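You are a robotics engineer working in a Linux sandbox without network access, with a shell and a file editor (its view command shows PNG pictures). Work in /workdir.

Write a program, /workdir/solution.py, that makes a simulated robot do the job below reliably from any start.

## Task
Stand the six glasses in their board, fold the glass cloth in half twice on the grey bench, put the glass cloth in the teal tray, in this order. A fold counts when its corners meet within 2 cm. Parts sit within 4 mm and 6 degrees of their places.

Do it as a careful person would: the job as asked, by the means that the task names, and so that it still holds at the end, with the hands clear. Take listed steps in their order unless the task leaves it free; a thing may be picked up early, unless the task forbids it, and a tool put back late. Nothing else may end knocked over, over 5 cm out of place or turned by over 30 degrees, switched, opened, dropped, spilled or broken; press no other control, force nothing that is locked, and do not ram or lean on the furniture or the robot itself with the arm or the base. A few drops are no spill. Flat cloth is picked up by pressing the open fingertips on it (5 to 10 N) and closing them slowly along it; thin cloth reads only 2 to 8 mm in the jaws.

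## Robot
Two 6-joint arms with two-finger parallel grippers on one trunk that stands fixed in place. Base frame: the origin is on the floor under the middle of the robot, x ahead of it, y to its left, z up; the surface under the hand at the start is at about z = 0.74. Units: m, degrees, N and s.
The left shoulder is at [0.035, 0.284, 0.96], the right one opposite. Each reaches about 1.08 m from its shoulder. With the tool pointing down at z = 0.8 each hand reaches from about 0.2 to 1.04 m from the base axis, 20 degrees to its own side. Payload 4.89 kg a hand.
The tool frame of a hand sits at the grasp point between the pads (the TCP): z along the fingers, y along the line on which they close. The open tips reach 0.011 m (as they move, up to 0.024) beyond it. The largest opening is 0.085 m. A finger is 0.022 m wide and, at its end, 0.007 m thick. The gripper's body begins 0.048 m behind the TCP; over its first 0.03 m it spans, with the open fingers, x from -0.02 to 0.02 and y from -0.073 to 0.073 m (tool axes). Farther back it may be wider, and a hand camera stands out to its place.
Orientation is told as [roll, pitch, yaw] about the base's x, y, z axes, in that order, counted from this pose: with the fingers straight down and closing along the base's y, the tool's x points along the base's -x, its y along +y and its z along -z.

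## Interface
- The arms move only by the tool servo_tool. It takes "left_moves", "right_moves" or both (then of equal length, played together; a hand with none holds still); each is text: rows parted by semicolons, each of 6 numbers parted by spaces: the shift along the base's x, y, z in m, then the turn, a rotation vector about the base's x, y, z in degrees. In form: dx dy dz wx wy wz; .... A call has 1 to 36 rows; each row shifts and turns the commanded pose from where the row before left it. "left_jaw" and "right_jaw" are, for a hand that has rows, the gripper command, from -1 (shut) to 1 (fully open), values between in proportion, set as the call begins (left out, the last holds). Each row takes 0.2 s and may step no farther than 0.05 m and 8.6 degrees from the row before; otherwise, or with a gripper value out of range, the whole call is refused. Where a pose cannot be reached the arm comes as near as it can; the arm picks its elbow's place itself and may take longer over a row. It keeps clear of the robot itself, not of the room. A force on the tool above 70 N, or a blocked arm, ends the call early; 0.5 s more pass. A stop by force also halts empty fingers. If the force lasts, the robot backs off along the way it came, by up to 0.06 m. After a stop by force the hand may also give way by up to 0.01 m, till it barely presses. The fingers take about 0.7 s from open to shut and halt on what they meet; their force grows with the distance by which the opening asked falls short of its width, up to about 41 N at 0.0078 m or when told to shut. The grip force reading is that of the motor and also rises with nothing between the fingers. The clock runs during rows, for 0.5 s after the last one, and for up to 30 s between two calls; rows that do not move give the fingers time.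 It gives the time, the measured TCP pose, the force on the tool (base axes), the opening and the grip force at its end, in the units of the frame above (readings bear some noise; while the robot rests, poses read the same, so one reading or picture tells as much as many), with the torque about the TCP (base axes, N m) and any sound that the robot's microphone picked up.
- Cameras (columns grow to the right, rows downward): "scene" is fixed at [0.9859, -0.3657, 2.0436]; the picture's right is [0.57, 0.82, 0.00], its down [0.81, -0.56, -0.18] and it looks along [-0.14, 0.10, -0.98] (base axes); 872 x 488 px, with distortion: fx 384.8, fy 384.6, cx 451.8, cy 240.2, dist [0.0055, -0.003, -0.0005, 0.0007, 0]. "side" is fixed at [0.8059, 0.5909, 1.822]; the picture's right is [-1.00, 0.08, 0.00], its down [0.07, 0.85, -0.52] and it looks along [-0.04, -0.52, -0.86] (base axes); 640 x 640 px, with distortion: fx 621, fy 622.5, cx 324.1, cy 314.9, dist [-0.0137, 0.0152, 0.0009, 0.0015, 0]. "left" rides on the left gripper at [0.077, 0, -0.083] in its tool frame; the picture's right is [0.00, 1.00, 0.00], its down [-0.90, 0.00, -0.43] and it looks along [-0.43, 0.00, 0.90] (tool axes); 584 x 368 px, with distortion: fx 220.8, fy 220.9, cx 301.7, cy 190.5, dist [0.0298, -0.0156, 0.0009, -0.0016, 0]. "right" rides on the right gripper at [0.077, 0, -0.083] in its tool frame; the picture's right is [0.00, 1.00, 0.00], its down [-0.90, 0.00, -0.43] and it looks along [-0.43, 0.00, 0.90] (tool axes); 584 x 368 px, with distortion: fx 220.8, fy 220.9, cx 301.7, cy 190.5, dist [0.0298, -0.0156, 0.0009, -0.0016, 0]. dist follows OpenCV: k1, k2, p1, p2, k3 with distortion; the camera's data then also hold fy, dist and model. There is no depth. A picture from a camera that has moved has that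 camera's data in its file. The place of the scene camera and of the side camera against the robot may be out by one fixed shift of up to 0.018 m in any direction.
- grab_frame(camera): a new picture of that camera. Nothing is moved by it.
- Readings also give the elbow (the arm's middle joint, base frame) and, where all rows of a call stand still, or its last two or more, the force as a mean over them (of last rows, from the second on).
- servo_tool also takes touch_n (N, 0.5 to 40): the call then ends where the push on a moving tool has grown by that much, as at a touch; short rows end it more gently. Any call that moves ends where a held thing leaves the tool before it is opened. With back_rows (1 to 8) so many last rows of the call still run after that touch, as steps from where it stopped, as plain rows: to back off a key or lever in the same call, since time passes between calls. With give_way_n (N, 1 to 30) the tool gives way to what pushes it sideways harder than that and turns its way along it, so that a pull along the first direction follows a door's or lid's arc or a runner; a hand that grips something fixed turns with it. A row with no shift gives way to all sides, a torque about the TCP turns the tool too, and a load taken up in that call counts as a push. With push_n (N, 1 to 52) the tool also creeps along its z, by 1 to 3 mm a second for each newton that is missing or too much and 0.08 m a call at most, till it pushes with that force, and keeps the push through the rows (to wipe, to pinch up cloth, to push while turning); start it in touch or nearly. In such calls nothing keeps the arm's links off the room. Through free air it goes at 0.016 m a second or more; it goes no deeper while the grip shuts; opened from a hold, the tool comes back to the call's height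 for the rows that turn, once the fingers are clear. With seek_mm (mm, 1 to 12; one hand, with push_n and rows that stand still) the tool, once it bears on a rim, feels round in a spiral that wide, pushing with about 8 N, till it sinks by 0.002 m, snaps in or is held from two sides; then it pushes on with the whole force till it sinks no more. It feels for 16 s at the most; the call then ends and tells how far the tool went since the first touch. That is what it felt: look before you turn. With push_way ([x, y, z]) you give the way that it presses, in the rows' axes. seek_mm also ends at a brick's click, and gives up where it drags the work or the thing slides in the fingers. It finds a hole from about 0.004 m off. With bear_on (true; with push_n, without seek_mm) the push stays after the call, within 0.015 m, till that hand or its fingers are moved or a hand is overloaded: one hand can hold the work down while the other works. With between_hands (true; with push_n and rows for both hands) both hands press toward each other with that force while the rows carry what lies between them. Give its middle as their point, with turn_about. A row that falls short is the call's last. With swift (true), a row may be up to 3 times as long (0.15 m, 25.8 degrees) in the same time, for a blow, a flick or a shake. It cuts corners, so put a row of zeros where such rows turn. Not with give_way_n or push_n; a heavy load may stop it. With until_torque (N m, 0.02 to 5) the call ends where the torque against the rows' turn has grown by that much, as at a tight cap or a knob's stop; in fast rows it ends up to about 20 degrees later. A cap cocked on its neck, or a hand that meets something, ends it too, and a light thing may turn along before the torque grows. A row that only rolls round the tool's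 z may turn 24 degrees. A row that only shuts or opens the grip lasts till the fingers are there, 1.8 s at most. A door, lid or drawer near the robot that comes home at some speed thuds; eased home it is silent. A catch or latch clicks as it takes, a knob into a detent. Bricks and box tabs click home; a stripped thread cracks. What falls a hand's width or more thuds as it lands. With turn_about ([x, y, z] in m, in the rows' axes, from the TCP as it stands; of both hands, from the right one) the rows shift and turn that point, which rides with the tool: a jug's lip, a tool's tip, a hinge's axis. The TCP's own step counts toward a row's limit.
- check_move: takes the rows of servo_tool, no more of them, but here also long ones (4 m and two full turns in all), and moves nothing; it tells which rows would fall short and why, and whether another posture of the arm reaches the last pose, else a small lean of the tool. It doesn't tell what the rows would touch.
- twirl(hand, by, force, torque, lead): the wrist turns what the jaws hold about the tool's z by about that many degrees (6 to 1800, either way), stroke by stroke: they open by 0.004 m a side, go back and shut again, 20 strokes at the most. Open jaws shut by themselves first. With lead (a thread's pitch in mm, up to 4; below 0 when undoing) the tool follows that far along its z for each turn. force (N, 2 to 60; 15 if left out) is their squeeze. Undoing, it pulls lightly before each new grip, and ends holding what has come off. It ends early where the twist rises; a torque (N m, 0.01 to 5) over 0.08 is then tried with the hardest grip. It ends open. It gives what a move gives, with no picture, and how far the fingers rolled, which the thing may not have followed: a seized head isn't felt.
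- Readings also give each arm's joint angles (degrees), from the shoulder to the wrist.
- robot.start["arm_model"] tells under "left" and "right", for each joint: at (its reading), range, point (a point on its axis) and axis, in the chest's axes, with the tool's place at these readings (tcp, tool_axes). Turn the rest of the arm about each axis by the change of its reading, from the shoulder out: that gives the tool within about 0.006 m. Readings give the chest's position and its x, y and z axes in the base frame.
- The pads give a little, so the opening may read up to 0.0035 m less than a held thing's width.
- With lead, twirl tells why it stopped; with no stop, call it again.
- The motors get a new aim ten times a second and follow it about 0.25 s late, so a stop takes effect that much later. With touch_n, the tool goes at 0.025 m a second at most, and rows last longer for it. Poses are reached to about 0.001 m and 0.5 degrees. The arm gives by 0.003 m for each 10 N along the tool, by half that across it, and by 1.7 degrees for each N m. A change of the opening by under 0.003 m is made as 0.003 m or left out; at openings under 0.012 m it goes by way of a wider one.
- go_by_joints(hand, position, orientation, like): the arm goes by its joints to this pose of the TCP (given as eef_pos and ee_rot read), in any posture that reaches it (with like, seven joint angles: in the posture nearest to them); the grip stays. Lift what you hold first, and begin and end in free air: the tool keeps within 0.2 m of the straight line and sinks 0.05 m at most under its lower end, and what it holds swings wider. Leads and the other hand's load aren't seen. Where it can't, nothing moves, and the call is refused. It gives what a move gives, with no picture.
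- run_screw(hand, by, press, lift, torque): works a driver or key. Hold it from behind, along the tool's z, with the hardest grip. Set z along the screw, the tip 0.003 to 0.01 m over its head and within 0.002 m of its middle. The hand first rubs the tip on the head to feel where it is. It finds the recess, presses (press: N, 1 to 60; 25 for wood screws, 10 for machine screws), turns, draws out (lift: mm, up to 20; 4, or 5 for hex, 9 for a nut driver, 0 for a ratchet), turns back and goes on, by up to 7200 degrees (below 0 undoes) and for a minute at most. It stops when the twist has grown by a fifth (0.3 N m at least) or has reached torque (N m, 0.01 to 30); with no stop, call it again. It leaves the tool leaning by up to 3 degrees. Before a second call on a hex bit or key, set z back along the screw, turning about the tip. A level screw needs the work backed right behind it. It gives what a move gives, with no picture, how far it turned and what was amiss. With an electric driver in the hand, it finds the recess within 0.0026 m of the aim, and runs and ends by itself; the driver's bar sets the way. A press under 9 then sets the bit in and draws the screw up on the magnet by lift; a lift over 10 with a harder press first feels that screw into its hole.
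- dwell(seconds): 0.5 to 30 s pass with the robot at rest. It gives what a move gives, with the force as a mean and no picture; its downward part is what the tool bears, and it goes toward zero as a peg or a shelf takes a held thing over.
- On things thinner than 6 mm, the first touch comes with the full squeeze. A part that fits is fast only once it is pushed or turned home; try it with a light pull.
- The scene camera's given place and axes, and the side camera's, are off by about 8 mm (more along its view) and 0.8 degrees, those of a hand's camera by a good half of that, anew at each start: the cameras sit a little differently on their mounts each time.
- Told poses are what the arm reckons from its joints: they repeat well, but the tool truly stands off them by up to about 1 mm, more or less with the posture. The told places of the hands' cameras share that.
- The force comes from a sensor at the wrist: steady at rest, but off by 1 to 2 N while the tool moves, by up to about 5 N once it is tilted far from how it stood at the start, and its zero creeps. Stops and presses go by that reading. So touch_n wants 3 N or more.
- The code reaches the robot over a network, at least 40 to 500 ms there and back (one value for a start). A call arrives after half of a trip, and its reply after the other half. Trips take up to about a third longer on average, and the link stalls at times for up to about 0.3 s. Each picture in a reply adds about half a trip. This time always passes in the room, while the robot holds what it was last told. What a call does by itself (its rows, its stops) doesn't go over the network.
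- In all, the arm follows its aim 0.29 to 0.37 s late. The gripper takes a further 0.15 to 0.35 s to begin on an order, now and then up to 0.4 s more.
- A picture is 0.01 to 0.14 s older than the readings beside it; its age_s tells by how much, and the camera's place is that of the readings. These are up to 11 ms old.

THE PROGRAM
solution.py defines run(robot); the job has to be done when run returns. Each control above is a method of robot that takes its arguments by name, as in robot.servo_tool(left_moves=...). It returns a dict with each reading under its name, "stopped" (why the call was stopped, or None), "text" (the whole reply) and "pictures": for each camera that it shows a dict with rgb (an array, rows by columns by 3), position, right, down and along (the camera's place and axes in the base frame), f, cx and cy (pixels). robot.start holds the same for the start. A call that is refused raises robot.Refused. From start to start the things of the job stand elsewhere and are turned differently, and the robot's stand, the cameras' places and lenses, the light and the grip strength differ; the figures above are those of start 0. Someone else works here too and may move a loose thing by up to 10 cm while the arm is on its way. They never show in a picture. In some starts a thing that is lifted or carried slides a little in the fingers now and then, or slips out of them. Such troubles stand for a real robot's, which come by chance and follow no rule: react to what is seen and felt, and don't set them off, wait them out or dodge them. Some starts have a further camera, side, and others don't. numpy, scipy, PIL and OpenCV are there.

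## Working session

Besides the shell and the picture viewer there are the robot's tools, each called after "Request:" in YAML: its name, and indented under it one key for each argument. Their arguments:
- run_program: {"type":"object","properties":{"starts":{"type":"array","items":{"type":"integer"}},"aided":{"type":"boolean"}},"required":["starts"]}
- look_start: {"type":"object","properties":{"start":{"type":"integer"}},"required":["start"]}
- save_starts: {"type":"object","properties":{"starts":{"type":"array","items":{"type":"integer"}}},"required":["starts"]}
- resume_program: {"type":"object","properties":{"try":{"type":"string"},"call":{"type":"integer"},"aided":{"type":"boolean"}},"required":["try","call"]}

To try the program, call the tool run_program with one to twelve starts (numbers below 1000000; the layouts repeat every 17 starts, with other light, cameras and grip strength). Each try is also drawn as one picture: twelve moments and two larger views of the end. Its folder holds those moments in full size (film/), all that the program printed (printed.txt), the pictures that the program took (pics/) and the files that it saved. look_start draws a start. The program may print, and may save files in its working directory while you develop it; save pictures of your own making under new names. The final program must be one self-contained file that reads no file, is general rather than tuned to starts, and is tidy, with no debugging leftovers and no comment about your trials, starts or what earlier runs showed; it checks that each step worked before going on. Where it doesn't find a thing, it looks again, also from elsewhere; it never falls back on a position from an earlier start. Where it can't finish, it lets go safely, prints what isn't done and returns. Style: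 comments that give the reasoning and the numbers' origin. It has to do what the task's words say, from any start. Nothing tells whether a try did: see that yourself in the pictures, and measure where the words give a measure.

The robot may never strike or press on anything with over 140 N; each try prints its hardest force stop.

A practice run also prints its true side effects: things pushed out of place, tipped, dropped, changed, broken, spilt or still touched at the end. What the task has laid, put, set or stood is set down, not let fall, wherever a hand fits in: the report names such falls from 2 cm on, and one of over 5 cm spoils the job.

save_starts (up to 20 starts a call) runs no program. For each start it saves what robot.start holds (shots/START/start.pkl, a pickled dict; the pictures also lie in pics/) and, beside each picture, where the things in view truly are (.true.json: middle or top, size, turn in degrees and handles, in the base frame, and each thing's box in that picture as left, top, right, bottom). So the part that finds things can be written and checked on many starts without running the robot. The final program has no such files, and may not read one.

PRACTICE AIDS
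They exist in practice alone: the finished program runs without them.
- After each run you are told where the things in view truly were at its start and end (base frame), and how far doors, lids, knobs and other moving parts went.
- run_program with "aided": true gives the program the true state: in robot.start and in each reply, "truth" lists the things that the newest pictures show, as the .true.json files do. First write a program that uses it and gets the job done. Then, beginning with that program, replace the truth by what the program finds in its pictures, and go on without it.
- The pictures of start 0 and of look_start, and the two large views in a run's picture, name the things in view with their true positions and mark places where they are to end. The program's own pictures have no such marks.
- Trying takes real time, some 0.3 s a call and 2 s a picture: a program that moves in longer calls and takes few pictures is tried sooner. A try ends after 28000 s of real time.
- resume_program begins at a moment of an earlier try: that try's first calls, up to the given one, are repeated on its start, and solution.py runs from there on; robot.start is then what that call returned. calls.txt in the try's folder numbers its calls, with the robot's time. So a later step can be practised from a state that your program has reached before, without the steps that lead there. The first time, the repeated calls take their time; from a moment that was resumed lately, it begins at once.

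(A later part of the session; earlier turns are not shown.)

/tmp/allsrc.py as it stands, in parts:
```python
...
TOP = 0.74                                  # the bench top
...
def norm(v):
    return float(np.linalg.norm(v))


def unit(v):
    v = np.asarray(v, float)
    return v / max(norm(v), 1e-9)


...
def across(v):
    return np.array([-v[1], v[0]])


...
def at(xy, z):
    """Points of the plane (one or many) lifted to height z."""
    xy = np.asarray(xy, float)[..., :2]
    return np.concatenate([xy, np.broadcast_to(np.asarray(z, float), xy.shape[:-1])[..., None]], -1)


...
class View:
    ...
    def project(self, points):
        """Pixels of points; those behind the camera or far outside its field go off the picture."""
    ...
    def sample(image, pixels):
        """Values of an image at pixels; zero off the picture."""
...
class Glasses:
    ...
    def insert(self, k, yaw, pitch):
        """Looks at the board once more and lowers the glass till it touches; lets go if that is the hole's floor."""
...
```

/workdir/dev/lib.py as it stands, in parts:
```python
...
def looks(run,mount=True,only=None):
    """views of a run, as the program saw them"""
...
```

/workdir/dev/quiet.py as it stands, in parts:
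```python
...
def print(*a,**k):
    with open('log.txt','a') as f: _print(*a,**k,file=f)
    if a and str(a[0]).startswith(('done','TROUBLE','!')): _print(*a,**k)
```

View /workdir/pics/f.png

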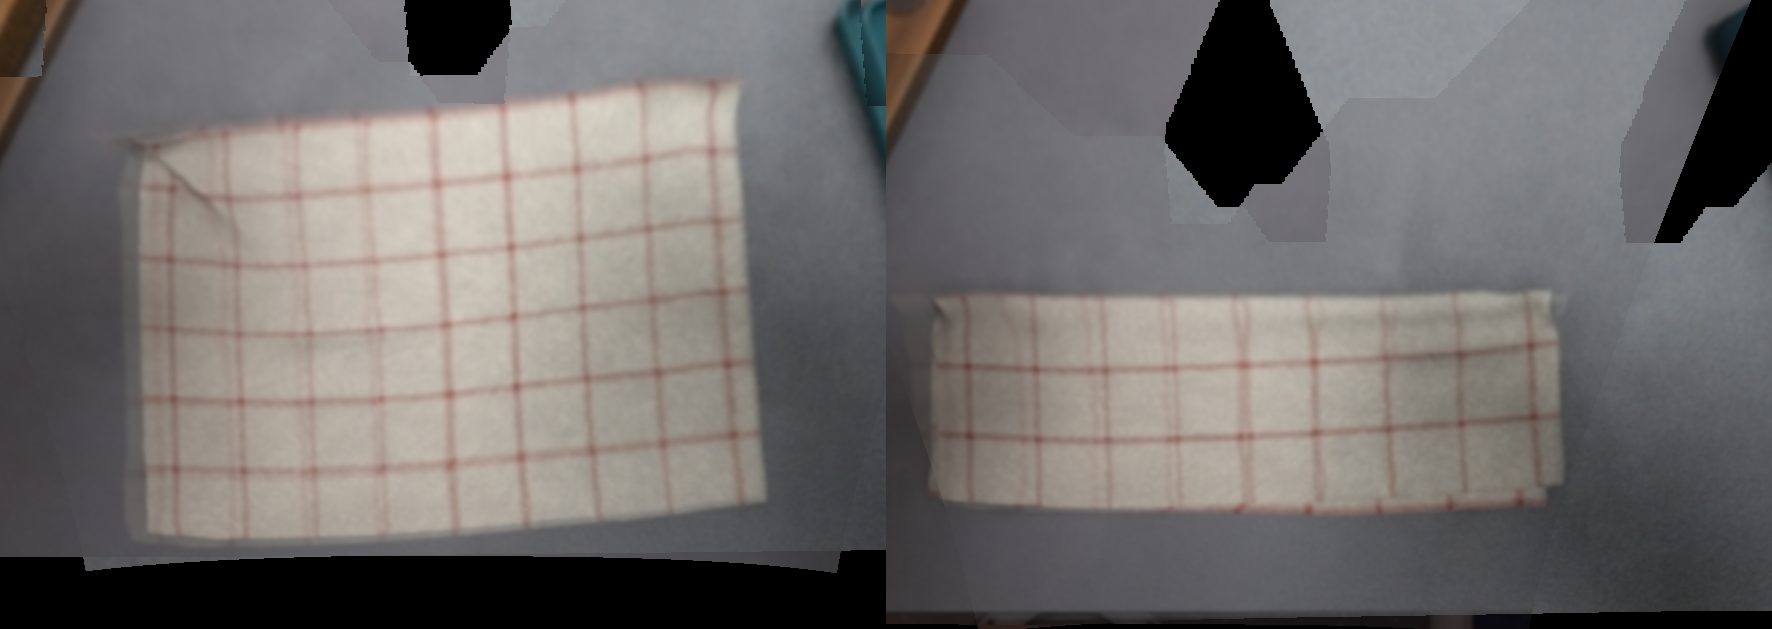

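```bash
cd /workdir && sed -E 's/ T -?[0-9.]+ F \[[^]]*\] lean \[[^]]*\]//g; s/ +/ /g' runs/044_start12/log.txt | cut -c1-170; ls runs | tr '\n' ' '; sed -n 60,161p dev/cl.py
```

```text
w 0.035 off 0 l w0 36.0 w 2.0 move [21 -1] | r w0 35.5 w 2.5 move [ 18 -17] depth [274, 288]
w 0.035 off 5 l w0 34.5 w 2.7 move [ 13 -16] | r w0 34.5 w 3.5 move [ 21 -14] depth [282, 287]
w 0.035 off -5 l w0 35.2 w 2.0 move [ 17 -12] | r w0 34.8 w 2.0 move [ 15 -17] depth [280, 285]
w 0.035 off 10 l w0 34.5 w 2.0 move [ 16 -14] | r w0 34.5 w 2.5 move [ 29 -17] depth [280, 288]
w 0.024 off 0 l w0 24.0 w 0.0 move [ 2 -3] | r w0 24.5 w 2.5 move [20 -5] depth [280, 279]
w 0.024 off 5 l w0 23.2 w 8.0 move [ 10 -17] | r w0 23.5 w 2.0 move [ 5 -4] depth [284, 267]
w 0.024 off -5 l w0 23.2 w 4.7 move [16 -7] | r w0 22.7 w 4.7 move [ 6 -4] depth [276, 273]
w 0.024 off 10 l w0 23.2 w 1.5 move [-1 -2] | r w0 23.2 w 2.5 move [ 13 -12] depth [266, 280]
w 0.050 off 0 l w0 50.5 w 4.0 move [ 22 -23] | r w0 50.8 w 8.5 move [ 18 -19] depth [280, 273]
w 0.050 off 5 l w0 50.5 w 3.5 move [ 22 -22] | r w0 50.5 w 4.0 move [ 24 -25] depth [280, 277]
w 0.050 off -5 l w0 50.0 w 3.5 move [ 22 -24] | r w0 50.0 w 2.7 move [ 26 -21] depth [281, 274]
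w 0.050 off 10 l w0 49.5 w 2.7 move [ 20 -23] | r w0 49.5 w 12.0 move [ 21 -14] depth [280, 270]
done
002_start0 004_start0 004_start1 004_start13 004_start15 005_start13 006_start0 007_start12 007_start16 007_start2 007_start3 007_start4 007_start5 007_start6 007_start7 008_start0 009_start0 010_start0 011_start0 012_start0 013_start0 014_start0 015_start0 016_start0 017_start0 018_start0 019_start0 020_start0 021_start0 022_start0 023_start0 024_start0 025_start0 026_start0 027_start0 028_start0 029_start0 030_start0 031_start0 032_start0 033_start0 034_start0 035_start0 036_start0 037_start0 038_start1 038_start1001 038_start13 038_start16 038_start5 038_start8 039_start1 039_start10 039_start12 039_start15 039_start4 039_start8 040_start1 040_start12 040_start13 040_start15 040_start4 040_start8 041_start1 041_start2 041_start3 041_start7 042_start12 043_start12 044_start12 045_start17 045_start18 045_start19 045_start20 045_start22 045_start23 045_start25 045_start26 045_start28 045_start30 045_start31 045_start33         t=(A.force('right')-A.force('left'))@u/2-f0; d=span(); log.append('%.3f:%.1f'%(d,t))
        if t>f: break
    print('  stretch',log); return d-max(t,0)*0.002
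def handlook(robot,A,h,target,yaw,dist=0.25):
    A.go({h:A.linkage[h].eased(look_pose(target,dist,yaw))},opening={h:OPEN}); robot.grab_frame(camera=h)
def up_to(A,W,z,speed=0.2):
    A.go({h:[raised(A.aim[h],0.08),A.linkage[h].eased(pose((A.aim[h]+w[0])/2,z,(A.aim[h][5]+w[0][5])/2)),w[0]] for h,w in W.items()},speed=speed,ramp=5,wait=2)
def let_go(A,hands,u,w=0.03):
    A.grip({h:w for h in hands},wait=2)
    A.go({h:[A.aim[h]+np.r_[0.025*u,0.008,0,0,0],A.aim[h]+np.r_[0.04*u,0.09,0,0,0]] for h in hands},speed=0.12)
def to_flaps(robot,A,room):
    C=corners(robot,'scene','heap'); m=np.array(robot.T['glass cloth']['centre'])
    u=unit((m-C[3])[:2]); y=near_yaw(bearing(u))
    pinch(A,{'right':(C[3,:2]+0.02*u,y)})
    O,u=room.plan(range(-130,-60,10),patch(-0.03,0.12,-0.07,0.07),patch(-0.16,0.30,-0.08,0.08),[('left',(0,0),0.8),('right',(-0.12,0),0.88),('right',(0.45,0),0.85)],-90)
    W=lay_way(A,{'right':0},{'right':90},O,u,0.50,0.2,0.12); up_to(A,W,1.25); corners(robot,tag='hang')
    A.go({h:w[1:] for h,w in W.items()},speed=0.15,ramp=3); C=corners(robot,tag='tail')
    u=unit(A.aim['right'][:2]-C[1,:2]); y=near_yaw(bearing(u),-50)
    handlook(robot,A,'left',C[1],y); pinch(A,{'left':(C[1,:2]+0.02*u,y)})
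    O,u=room.plan(range(150,215,10),patch(-0.02,0.08,-0.12,0.12),np.vstack([patch(-0.06,0.1,-0.13,0.13),patch(0.2,0.28,-0.25,0.25)]),[(h,(s,-SIDE[h]*t),l) for h in HANDS for s,t,l in((-0.06,0.24,0.9),(0,-0.09,0.9))],180)
    n=-across(u); yw={'left':bearing(-n),'right':bearing(n)}
    W=lay_way(A,{h:-SIDE[h]*0.23 for h in HANDS},yw,O,u,0.24,0.02,0.04); up_to(A,W,1.03); corners(robot,tag='diag')
    A.go({h:w[1:] for h,w in W.items()},speed=0.13,ramp=3); C=corners(robot,tag='flaps'); return u
def to_flat(robot,A,room,u,keep,k,width,depth):
    free=OTHER[keep]
    let_go(A,[free],unit(A.aim[free][:2]-A.aim[keep][:2])); C=corners(robot,tag='freed'); assert C[:,2].min()>0.735
    y=near_yaw(bearing(u),0); handlook(robot,A,free,C[k],y); A.resync([free])
    b=unit(unit(C[1,:2]-C[k,:2])+unit(C[3,:2]-C[k,:2])); pinch(A,{free:(C[k,:2]+0.02*b,near_yaw(bearing(b),-45*SIDE[free]))})
    O,u=room.plan(range(135,230,5),patch(0,depth-0.02,-width/2,width/2),patch(-0.05,depth,-width/2,width/2),[(h,(-0.05,-SIDE[h]*width/2),0.92) for h in HANDS],180)
    n=-across(u); yw={'left':bearing(-n)+45,'right':bearing(n)-45}
    W=lay_way(A,{h:-SIDE[h]*(width/2-0.035) for h in HANDS},yw,O,u,depth-0.015,0.005,0.05); up_to(A,W,TOP+depth)
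    d=stretch(A,width+0.01); corners(robot,tag='edge')
    W=lay_way(A,{h:-SIDE[h]*(d/2-0.004) for h in HANDS},yw,O,u,depth-0.015,0.005,0.05)
    A.go({h:w[1:] for h,w in W.items()},speed=0.13,ramp=3); C=corners(robot,tag='laid')
    let_go(A,HANDS,u); A.go({h:pose((0.45,0.33*SIDE[h]),1.0,-40*SIDE[h]) for h in HANDS}); corners(robot,tag='flat')
    robot.grab_frame(camera='left'); robot.grab_frame(camera='right'); robot.grab_frame(camera='scene')
def brief(robot,tag,cam='side'):
    robot.grab_frame(camera=cam); c=robot.T['glass cloth']; C=np.array(c['own_corners']); D=np.round((C-C.mean(0))*1000).astype(int)
    print('%-10s [%d] x%s y%s z%s max %.0f top %.3f'%(tag,robot.n,D[:,0],D[:,1],D[:,2],1000*max(norm(C[i]-C[j]) for i in range(4) for j in range(i)),c['top_z']),C.mean(0).round(3),flush=True); return C
def rolled(p,u,a):
    t=p[:3]+0.024*axes(p)[:,2]; q=leaned(p,-u,a); q[:3]=t-0.024*axes(q)[:,2]; return q
def turn_over(robot,A,h,S,E,yaw,w=0.03,margin=0.007,roll=35):
    """S, E: points on the two end edges"""
    u=unit(E-S); g=S+(margin+w/2)*u; pinch(A,{h:(g,yaw)},w); brief(robot,'pinched',h)
    e=E-(margin+w)*u; W=[]
    for t in np.linspace(0,1,13)[1:]:
        W.append(rolled(by_tip(A,h,g+(e-g)*(0.5-0.5*math.cos(math.pi*t)+t)/2,TOP+0.010*t+0.11*math.sin(math.pi*t),yaw),u,roll*t))
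    A.go({h:W[:6]},speed=0.13,ramp=2); brief(robot,'mid'); A.go({h:W[6:]},speed=0.1,ramp=2); brief(robot,'over',h)
    p=A.aim[h].copy(); A.go({h:raised(p,0.006)},opening={h:0.022},wait=3); brief(robot,'open',h)
    A.go({h:[p+np.r_[0.05*u,0.004,0,0,0],p+np.r_[0.08*u,0.05,0,0,0]]},speed=0.08); A.resync([h]); return brief(robot,'swept')
def tip_pose(xy,z,yaw,pitch,w=0.0):
    p=pose(xy,z,yaw,pitch); p[:3]-=tip(w)*axes(p)[:,2]; return p
def pinch2(A,spots,w=0.035,push=8,z=TOP):
    """spots: hand->(xy,yaw,pitch)"""
    P={h:tip_pose(s[0],z+0.005+0.011*abs(math.sin(math.radians(s[2]))),s[1],s[2],w) for h,s in spots.items()}
    back=lambda p,d:p-np.r_[d*axes(p)[:,2],0,0,0]
    A.go({h:[back(p,0.15),back(p,0.03),raised(p,-0.002)] for h,p in P.items()},opening={h:w for h in P})
    print('  at',[(h,(A.measured(h)-P[h]).round(3).tolist()) for h in P])
    for k in range(3):
        A.go({h:A.aim[h] for h in P},wait=4,push_n=push,push_way=[0,0,-1])
        if min(A.force(h)[2] for h in P)>0.7*push: break
    A.grip({h:0 for h in P},wait=1,push_n=push,push_way=[0,0,-1]); print('  shut',[(h,'%.4f %.1f %.4f'%(A.measured(h)[2],A.force(h)[2],A.width(h))) for h in P],A.reading['t'])
def lay_pts(L,h_end,slide):
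    t=np.linspace(0,1,16)**2; x=t*(L-h_end+0.012); c=slide*(1.35*(1-np.exp(-x/0.022))-0.35*t-1); return list(zip(x-0.012+c,L+0.012-x))
def glide(L,h_end,s1=6,p1=0.016,s2=2,p2=0.035,clear=0.010,s3=0.85):
    """(d,z): d=0 where the hand is at first touch"""
    pen=np.array([-clear,p1,p2,L-h_end]); d=np.array([-clear*s1,p1*s1,p1*s1+(p2-p1)*s2,p1*s1+(p2-p1)*s2+(L-h_end-p2)*s3]); return list(zip(d,L-pen))
def lay_rolled(robot,A,h,O,u,y,a,L,tag,sp=0.12,release=True,**kw):
    W=[rolled(by_tip(A,h,O+d*u,TOP+z,y),u,a) for d,z in glide(L,0.005+0.009*a/45,**kw)]
    assert all(A.linkage[h].reaches(p) for p in W)
    A.go({h:W[0]},speed=0.12,ramp=3,wait=3); brief(robot,tag+' up')
    A.go({h:W[1:]},speed=sp,ramp=1); brief(robot,tag)
    if release:
        p=A.aim[h].copy(); z=axes(p)[:,2]; A.go({h:raised(p,0.004)},opening={h:0.016},wait=3)
        A.go({h:[p-np.r_[0.04*z,0,0,0],p-np.r_[0.09*z,0,0,0]]},speed=0.1); A.resync([h]); return brief(robot,'free')
def halve2(robot,A,S,L,O,u,tag,roll=0,**kw):
    """S: hand->(xy,yaw,pitch)"""
    pinch2(A,S); corners(robot,'side',tag+' pinched')
    assert min(A.width(h) for h in HANDS)>0.001
    A.go({h:raised(A.aim[h],L+0.02) for h in HANDS},speed=0.15,ramp=3,wait=1)
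    mid=np.mean([s[0] for s in S.values()],0); n=across(u); offs={h:np.sign((S[h][0]-mid)@n)*(norm(S[h][0]-mid)+0.001) for h in S}
    Y={h:near_yaw(bearing(n),S[h][1]) for h in S}
    W={h:[rolled(tip_pose(O+offs[h]*n+d*u,TOP+0.003+z,Y[h],S[h][2]),u,roll) for d,z in glide(L,0.005+0.009*roll/45,**kw)] for h in HANDS}
    print('reach',[[A.linkage[h].reaches(p) for p in W[h]] for h in HANDS])
    A.go({h:w[0] for h,w in W.items()},speed=0.12,ramp=4,wait=2); corners(robot,'side',tag+' ready')
    A.go({h:w[1:] for h,w in W.items()},speed=0.12,ramp=1)
    let_go(A,HANDS,u,0.024); A.resync(); return corners(robot,'side',tag+' free')
def to_tray(robot,A,spot,lead,inset=0.04,w=0.035,roll=0):
    """lead: direction from the packet's body to the pinched end; spot"""
    h='right'; t=robot.T['linen tray']; c=np.array(t['top'][:2]); u=heading(near_yaw(t['yaw']+90,0)); y=near_yaw(bearing(lead)+90,0)
    pinch(A,{h:(spot,y)},w,z=TOP+0.004); brief(robot,'pinched',h); L=0.222-inset-w/2
    A.go({h:[A.aim[h]+np.r_[-0.06*lead,0.10,0,0,0],A.aim[h]+np.r_[-0.10*lead,L+0.06,0,0,0]]},speed=0.15,ramp=3,wait=1); C=brief(robot,'up')
    if np.ptp(C[:,2])>0.06: return
    y2=y+wrap(bearing(u)-bearing(lead)); side=(spot-robot.mid)@across(lead)
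    pts=glide(L,0.008,s1=2.5,s2=1.3); O=c+(0.11-inset-w/2-pts[-1][0])*u+side*across(u)
    W=[rolled(by_tip(A,h,O+d*u,TOP+0.004+z+0.008*roll/45,y2),u,-roll*(k==3)) for k,(d,z) in enumerate(pts)]
    if roll: W.insert(3,rolled(by_tip(A,h,O+(pts[-1][0]-0.05)*u,TOP+0.07,y2),u,-roll))
    A.go({h:[raised(W[0],0.04),W[0]]},speed=0.15,ramp=4,wait=2); brief(robot,'ready')
    A.go({h:W[1:]},speed=0.1,ramp=1); brief(robot,'laid')
    A.go({h:[rolled(raised(A.aim[h],0.002),u,roll)]}); brief(robot,'upright')
    A.grip({h:w+0.01},wait=3); A.go({h:raised(A.aim[h],0.08)},speed=0.08); A.resync([h]); brief(robot,'free')
    A.go({h:look_pose(at(c,0.745),0.25,near_yaw(bearing(u),0),row=-0.2)},opening={h:OPEN}); robot.grab_frame(camera=h)
```

```bash
cd /workdir && for r in 030 031 032 033 034 035 036 037; do echo "== $r"; cat runs/${r}_start0/printed.txt | cut -c1-150 | head -24; done
```

```text
== 030
 [1] t=0 real=2 [[0.722, 0.153, 0.742], [0.717, 0.151, 0.741], [0.711, -0.282, 0.748], [0.721, -0.28, 0.747]] open 0.5 top 0.757 
  shut [('right', '0.7663 7.3 0.0037')] 239.1
pinched    [6] x[ 2 -3 -3  6] y[ 207  198 -204 -202] z[ 2 -2  1  0] max 411 top 0.774 [ 0.718 -0.063  0.747]
mid        [8] x[ 2 -5 -3  7] y[ 112  111 -113 -111] z[ 55  54 -53 -54] max 250 top 0.870 [ 0.717 -0.154  0.801]
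over       [10] x[ 1 -7 -3  7] y[ 25  26 -27 -26] z[ 8  6 -6 -7] max 55 top 0.793 [ 0.718 -0.246  0.754]
open       [12] x[ 3 -5 -4  7] y[ 20  27 -24 -23] z[12 -1 -4 -5] max 52 top 0.786 [ 0.719 -0.25   0.752]
swept      [14] x[-1 -3 -3  8] y[ 12  30 -21 -20] z[19 -5 -7 -8] max 51 top 0.779 [ 0.717 -0.296  0.755]
== 031
 [1] t=0 real=2 [[0.734, 0.115, 0.741], [0.464, 0.072, 0.726], [0.467, -0.288, 0.756], [0.741, -0.314, 0.747]] open 0.81 top 0.767 
  at [('left', [0.0, 0.0, -0.003, 0.0, 0.1, -0.135]), ('right', [-0.0, 0.0, -0.002, 0.0, -0.2, -0.035])]
  shut [('left', '0.7654 8.1 0.0019'), ('right', '0.7665 7.4 0.0019')] 211.8
f1 pinched [6] t=212 real=19 [[0.744, 0.099, 0.741], [0.464, 0.08, 0.718], [0.463, -0.295, 0.746], [0.75, -0.296, 0.746]] open 0.82 top 0.761 
reach [[False, np.True_, np.True_, np.True_], [np.True_, np.True_, np.True_, np.True_]]
f1 ready [9] t=219 real=40 [[0.78, -0.151, 0.753], [0.527, -0.147, 0.758], [0.522, -0.175, 0.758], [0.774, -0.153, 0.754]] open 0.12 top 0.969 
f1 free [13] t=227 real=68 [[0.785, -0.092, 0.741], [0.503, -0.039, 0.741], [0.488, -0.082, 0.742], [0.779, -0.094, 0.749]] open 0.46 top 0.768 
  at [('left', [0.0, -0.0, -0.002, 0.0, 0.1, -0.1]), ('right', [-0.001, -0.0, -0.002, -0.2, 0.0, 0.0])]
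  shut [('left', '0.7665 7.6 0.0025'), ('right', '0.7680 8.3 0.0028')] 240.5
f2 pinched [18] t=240 real=101 [[0.776, -0.089, 0.741], [0.512, -0.04, 0.741], [0.504, -0.089, 0.742], [0.764, -0.092, 0.748]] open 0.41 top 0.77 
reach [[np.True_, np.True_, np.True_, np.True_], [np.True_, np.True_, np.True_, np.True_]]
f2 ready [21] t=246 real=130 [[0.73, -0.102, 0.741], [0.73, -0.08, 0.741], [0.736, -0.12, 0.75], [0.758, -0.117, 0.756]] open 0.09 top 0.898 
f2 free [25] t=253 real=155 [[0.697, -0.106, 0.741], [0.654, -0.084, 0.742], [0.661, -0.119, 0.746], [0.675, -0.117, 0.746]] open 0.26 top 0.769 
end        [26] x[ 25 -18 -11   3] y[  1  22 -12 -11] z[-3 -2  2  2] max 48 top 0.769 [ 0.672 -0.106  0.744]
== 032
up         [2] x[ 4 -6 -4  7] y[ 3  9 -2 -9] z[ 0 -2 -2  4] max 23 top 0.974 [ 0.66  -0.168  0.751]
[1.5, 1.2]0 [4] x[ 8 -8 -3  4] y[ 21   2  -8 -13] z[-2 -2  2  3] max 35 top 0.767 [ 0.657 -0.153  0.743]
up         [7] x[  7   3 -11   0] y[ 3  4  0 -8] z[-1 -4 -2  6] max 18 top 0.973 [ 0.666 -0.185  0.752]
[3]25      [9] x[ 5 -2 -8  4] y[12 -2 -7 -2] z[-3 -3  2  4] max 24 top 0.770 [ 0.67  -0.129  0.744]
skip {'s1': 3} 42
up         [12] x[  9   5 -12  -3] y[  7   7   1 -14] z[-1 -4 -1  8] max 26 top 0.969 [ 0.67  -0.168  0.752]
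[1.5, 1.2]42 [14] x[ 12   7 -12  -5] y[13 -2 -5 -7] z[-4 -4  3  4] max 30 top 0.775 [ 0.668 -0.156  0.745]
up         [17] x[  7   4 -11  -2] y[ 5  4 -3 -7] z[ 0 -4 -1  7] max 20 top 0.972 [ 0.669 -0.185  0.752]
[3, 1.5, 1.2]25 [19] x[ 4 -1 -7  2] y[10 -1 -7 -1] z[-4 -4  2  5] max 21 top 0.771 [ 0.677 -0.083  0.745]
== 033
 [1] t=0 real=2 [[0.702, -0.061, 0.741], [0.687, -0.08, 0.741], [0.693, -0.086, 0.747], [0.701, -0.084, 0.747]] open 0.26 top 0.768 
  shut [('right', '0.7686 8.3 0.0056')] 270.2
pinched    [7] x[ 1 -6 -2  6] y[12 -1 -4 -6] z[-3 -3  3  3] max 20 top 0.771 [ 0.694 -0.068  0.744]
up         [9] x[ 2 -9  2  6] y[-53 -68  68  55] z[-95 -96  93  99] max 233 top 0.979 [ 0.694 -0.011  0.837]
ready      [11] x[ 27  22 -31 -19] y[ 77  44 -64 -58] z[-73 -73  69  76] max 208 top 0.932 [ 0.621 -0.3    0.814]
laid       [13] x[-80 -73  44 109] y[ 90  57 -61 -85] z[-2 -2  2  2] max 258 top 0.782 [ 0.713 -0.306  0.743]
free       [16] x[-82 -75  40 115] y[ 91  58 -62 -87] z[-2 -2  2  2] max 266 top 0.781 [ 0.714 -0.307  0.743]
== 034
 [1] t=0 real=1 [[0.702, -0.061, 0.741], [0.687, -0.08, 0.741], [0.693, -0.086, 0.747], [0.701, -0.084, 0.747]] open 0.26 top 0.768 
  shut [('right', '0.7682 9.5 0.0099')] 267.5
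pinched    [7] x[ 6 -8 -2  5] y[12 -3 -5 -6] z[-2 -2  1  2] max 21 top 0.771 [ 0.695 -0.057  0.743]
up         [9] x[ 2 -6  1  2] y[  7   5   2 -14] z[ 5 -7 -3  5] max 24 top 0.957 [0.695 0.055 0.912]
ready      [11] x[-7 -7 -4 17] y[ 4 -6  1  2] z[ 5 -7 -3  6] max 28 top 0.909 [ 0.597 -0.366  0.863]
laid       [13] x[-18  -8  -1  28] y[ 6 -7 -1  2] z[0 0 0 1] max 46 top 0.780 [ 0.757 -0.372  0.745]
free       [16] x[-23 -12  -4  38] y[ 7 -7 -1  0] z[0 1 0 0] max 61 top 0.778 [ 0.763 -0.372  0.745]
== 035
 [1] t=0 real=1 [[0.702, -0.061, 0.741], [0.687, -0.08, 0.741], [0.693, -0.086, 0.747], [0.701, -0.084, 0.747]] open 0.26 top 0.768 
  shut [('right', '0.7684 7.9 0.0105')] 267.9
pinched    [7] x[ 6 -8 -4  4] y[14 -2 -5 -6] z[-4 -4  4  6] max 23 top 0.771 [ 0.696 -0.061  0.745]
up         [9] x[ 4 -8 -1  5] y[  7   5  -2 -11] z[ 6 -8 -3  3] max 23 top 0.964 [0.698 0.055 0.919]
ready      [11] x[-9 -5  2 12] y[ 5 -9 -1  4] z[ 5 -8 -3  4] max 25 top 0.925 [ 0.595 -0.363  0.878]
laid       [13] x[-7  4  3  1] y[ 4 -8 -1  7] z[-1 -4  2  4] max 17 top 0.782 [ 0.785 -0.373  0.749]
upright    [15] x[-11   5   3   3] y[ 3 -9  0  7] z[-1 -1  0  2] max 20 top 0.781 [ 0.784 -0.373  0.746]
free       [18] x[-12   2   5   7] y[ 5 -9 -1  5] z[-2 -2  1  2] max 20 top 0.775 [ 0.816 -0.385  0.747]
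== 036
down       [3] x[ 1  8 -1 -7] y[-3  8  4 -7] z[ 1 -2 -3  4] max 22 top 0.773 [ 0.448 -0.104  0.55 ]
(0.012, 0) [5] x[ 4 -1 -2 -2] y[-1  8 -2 -6] z[-3 -3  2  3] max 15 top 0.767 [ 0.535 -0.115  0.745]
down       [8] x[ 5  7 -2 -9] y[-2  4  2 -4] z[ 0 -3 -2  5] max 20 top 0.840 [ 0.447 -0.111  0.617]
(0.08, 0)  [10] x[ 6 -1 -2 -4] y[-3  4  0  0] z[-5 -3  2  5] max 14 top 0.766 [ 0.543 -0.128  0.746]
down       [13] x[  5   7   0 -12] y[-4  2  5 -2] z[-1 -4 -1  7] max 23 top 0.777 [ 0.446 -0.116  0.558]
(0.02, 30) [15] x[ 5 -1 -3  0] y[-6  0  4  1] z[-5 -4  3  4] max 15 top 0.769 [ 0.536 -0.125  0.746]
== 037
down       [3] x[ 1 -6  0  5] y[ 4  0 -1 -2] z[ 1 -2 -2  2] max 12 top 0.777 [ 0.467 -0.001  0.562]
(0.012, 0) [5] x[-2 -1  2  1] y[ 8  0 -6 -4] z[ 0  1  1 -1] max 15 top 0.780 [ 0.539 -0.003  0.742]
down       [8] x[ -6 -10   1  15] y[ 9 -2 -3 -3] z[ 3  0 -2 -2] max 24 top 0.825 [0.434 0.004 0.609]
(0.06, 0)  [10] x[-4  1  2  3] y[ 4 -1 -2 -2] z[ 3  2 -1 -3] max 11 top 0.783 [ 0.538 -0.002  0.744]
down       [13] x[-4 -5  0 10] y[ 0 -2  6 -4] z[ 2  0  0 -3] max 16 top 0.777 [ 0.462 -0.002  0.564]
(0.02, 30) [15] x[-1  1  2  0] y[ 3 -2  1 -4] z[ 3  2 -2 -3] max 9 top 0.777 [0.54  0.005 0.744]
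```

```bash
cd /workdir && grep -l "line err" runs/045*/log.txt; python3 - <<'E'
import sys; sys.path.insert(0,'dev')
from lib import *
from scipy.signal import find_peaks
for run,ns in (('043_start12',(90,91)),('045_start30',(209,210))):
  for v in looks(run,only=ns):
    c=np.array([t for t in v.j['truth'] if t['name']=='glass cloth'][0]['own_corners'])
    near=c[np.argsort(c[:,0])[:2]]; near=near[np.argsort(-near[:,1])]; a=unit((near[0]-near[1])[:2]); d=-across(a)
    k=0 if v.hand=='left' else 1; s=1-2*k; n=near[k,:2]
    t=np.arange(-0.02,0.3,0.0005)
    P=n+t[:,None,None]*d-s*np.linspace(0.03,0.06,15)[None,:,None]*a
    pix=v.project(at(P,TOP+0.002)); r=v.sample(v.red,pix).mean(1); y=v.sample(v.yellow,pix).mean(1); l=v.sample(v.light,pix).mean(1)
    pk=find_peaks(r,prominence=0.03)[0]
    half=lambda y:1000*t[np.argmax(y>(y[:15].mean()+y[70:110].mean())/2)]
    print(run,v.hand,'across',(1000*t[pk]).round(1),'peak',r[pk].round(2),'edge yellow %.1f light %.1f'%(half(y),half(l)), 'yel',y[70:110].mean().round(3))
    P=n-s*t[:,None,None]*a+np.linspace(0.008,0.035,15)[None,:,None]*d
    pix=v.project(at(P,TOP+0.002)); r=v.sample(v.red,pix).mean(1); y=v.sample(v.yellow,pix).mean(1); l=v.sample(v.light,pix).mean(1)
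    pk=find_peaks(r,prominence=0.03)[0]; print('     along',(1000*t[pk]).round(1),'edge yellow %.1f light %.1f'%(half(y),half(l)),c[:,2], 'len',norm(near[0]-near[1]))
E
```

```text
runs/045_start30/log.txt
runs/045_start31/log.txt
043_start12 left across [ 40.5  89.  138.  186.5 238.5 273. ] peak [0.17 0.16 0.13 0.14 0.14 0.13] edge yellow -8.5 light -7.0 yel 0.128
     along [ 22.   70.  119.  168.5 217.5 266.5] edge yellow 0.5 light 1.5 [0.756 0.741 0.741 0.753] len 0.43266615305567874
043_start12 right across [ 42.   92.5 143.5 194.5 245.  294. ] peak [0.15 0.13 0.12 0.1  0.1  0.13] edge yellow -8.0 light -7.0 yel 0.122
     along [ 16.5  67.  117.5 169.  219.5 270.5] edge yellow -2.0 light -1.0 [0.756 0.741 0.741 0.753] len 0.43266615305567874
045_start30 left across [ -0.5  49.   98.  147.  212.5] peak [0.18 0.15 0.13 0.12 0.12] edge yellow -4.0 light 1.0 yel 0.126
     along [ 19.   68.5 117.5 167.  215.5 264.5] edge yellow 2.0 light 2.5 [0.742 0.743 0.746 0.741] len 0.4351310147530282
045_start30 right across [ -3.   46.5  97.  148.  198.5] peak [0.18 0.16 0.15 0.16 0.18] edge yellow -7.0 light -2.0 yel 0.125
     along [ 25.   73.5 123.5 173.  223.5 274. ] edge yellow 2.0 light 2.5 [0.742 0.743 0.746 0.741] len 0.4351310147530282
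```

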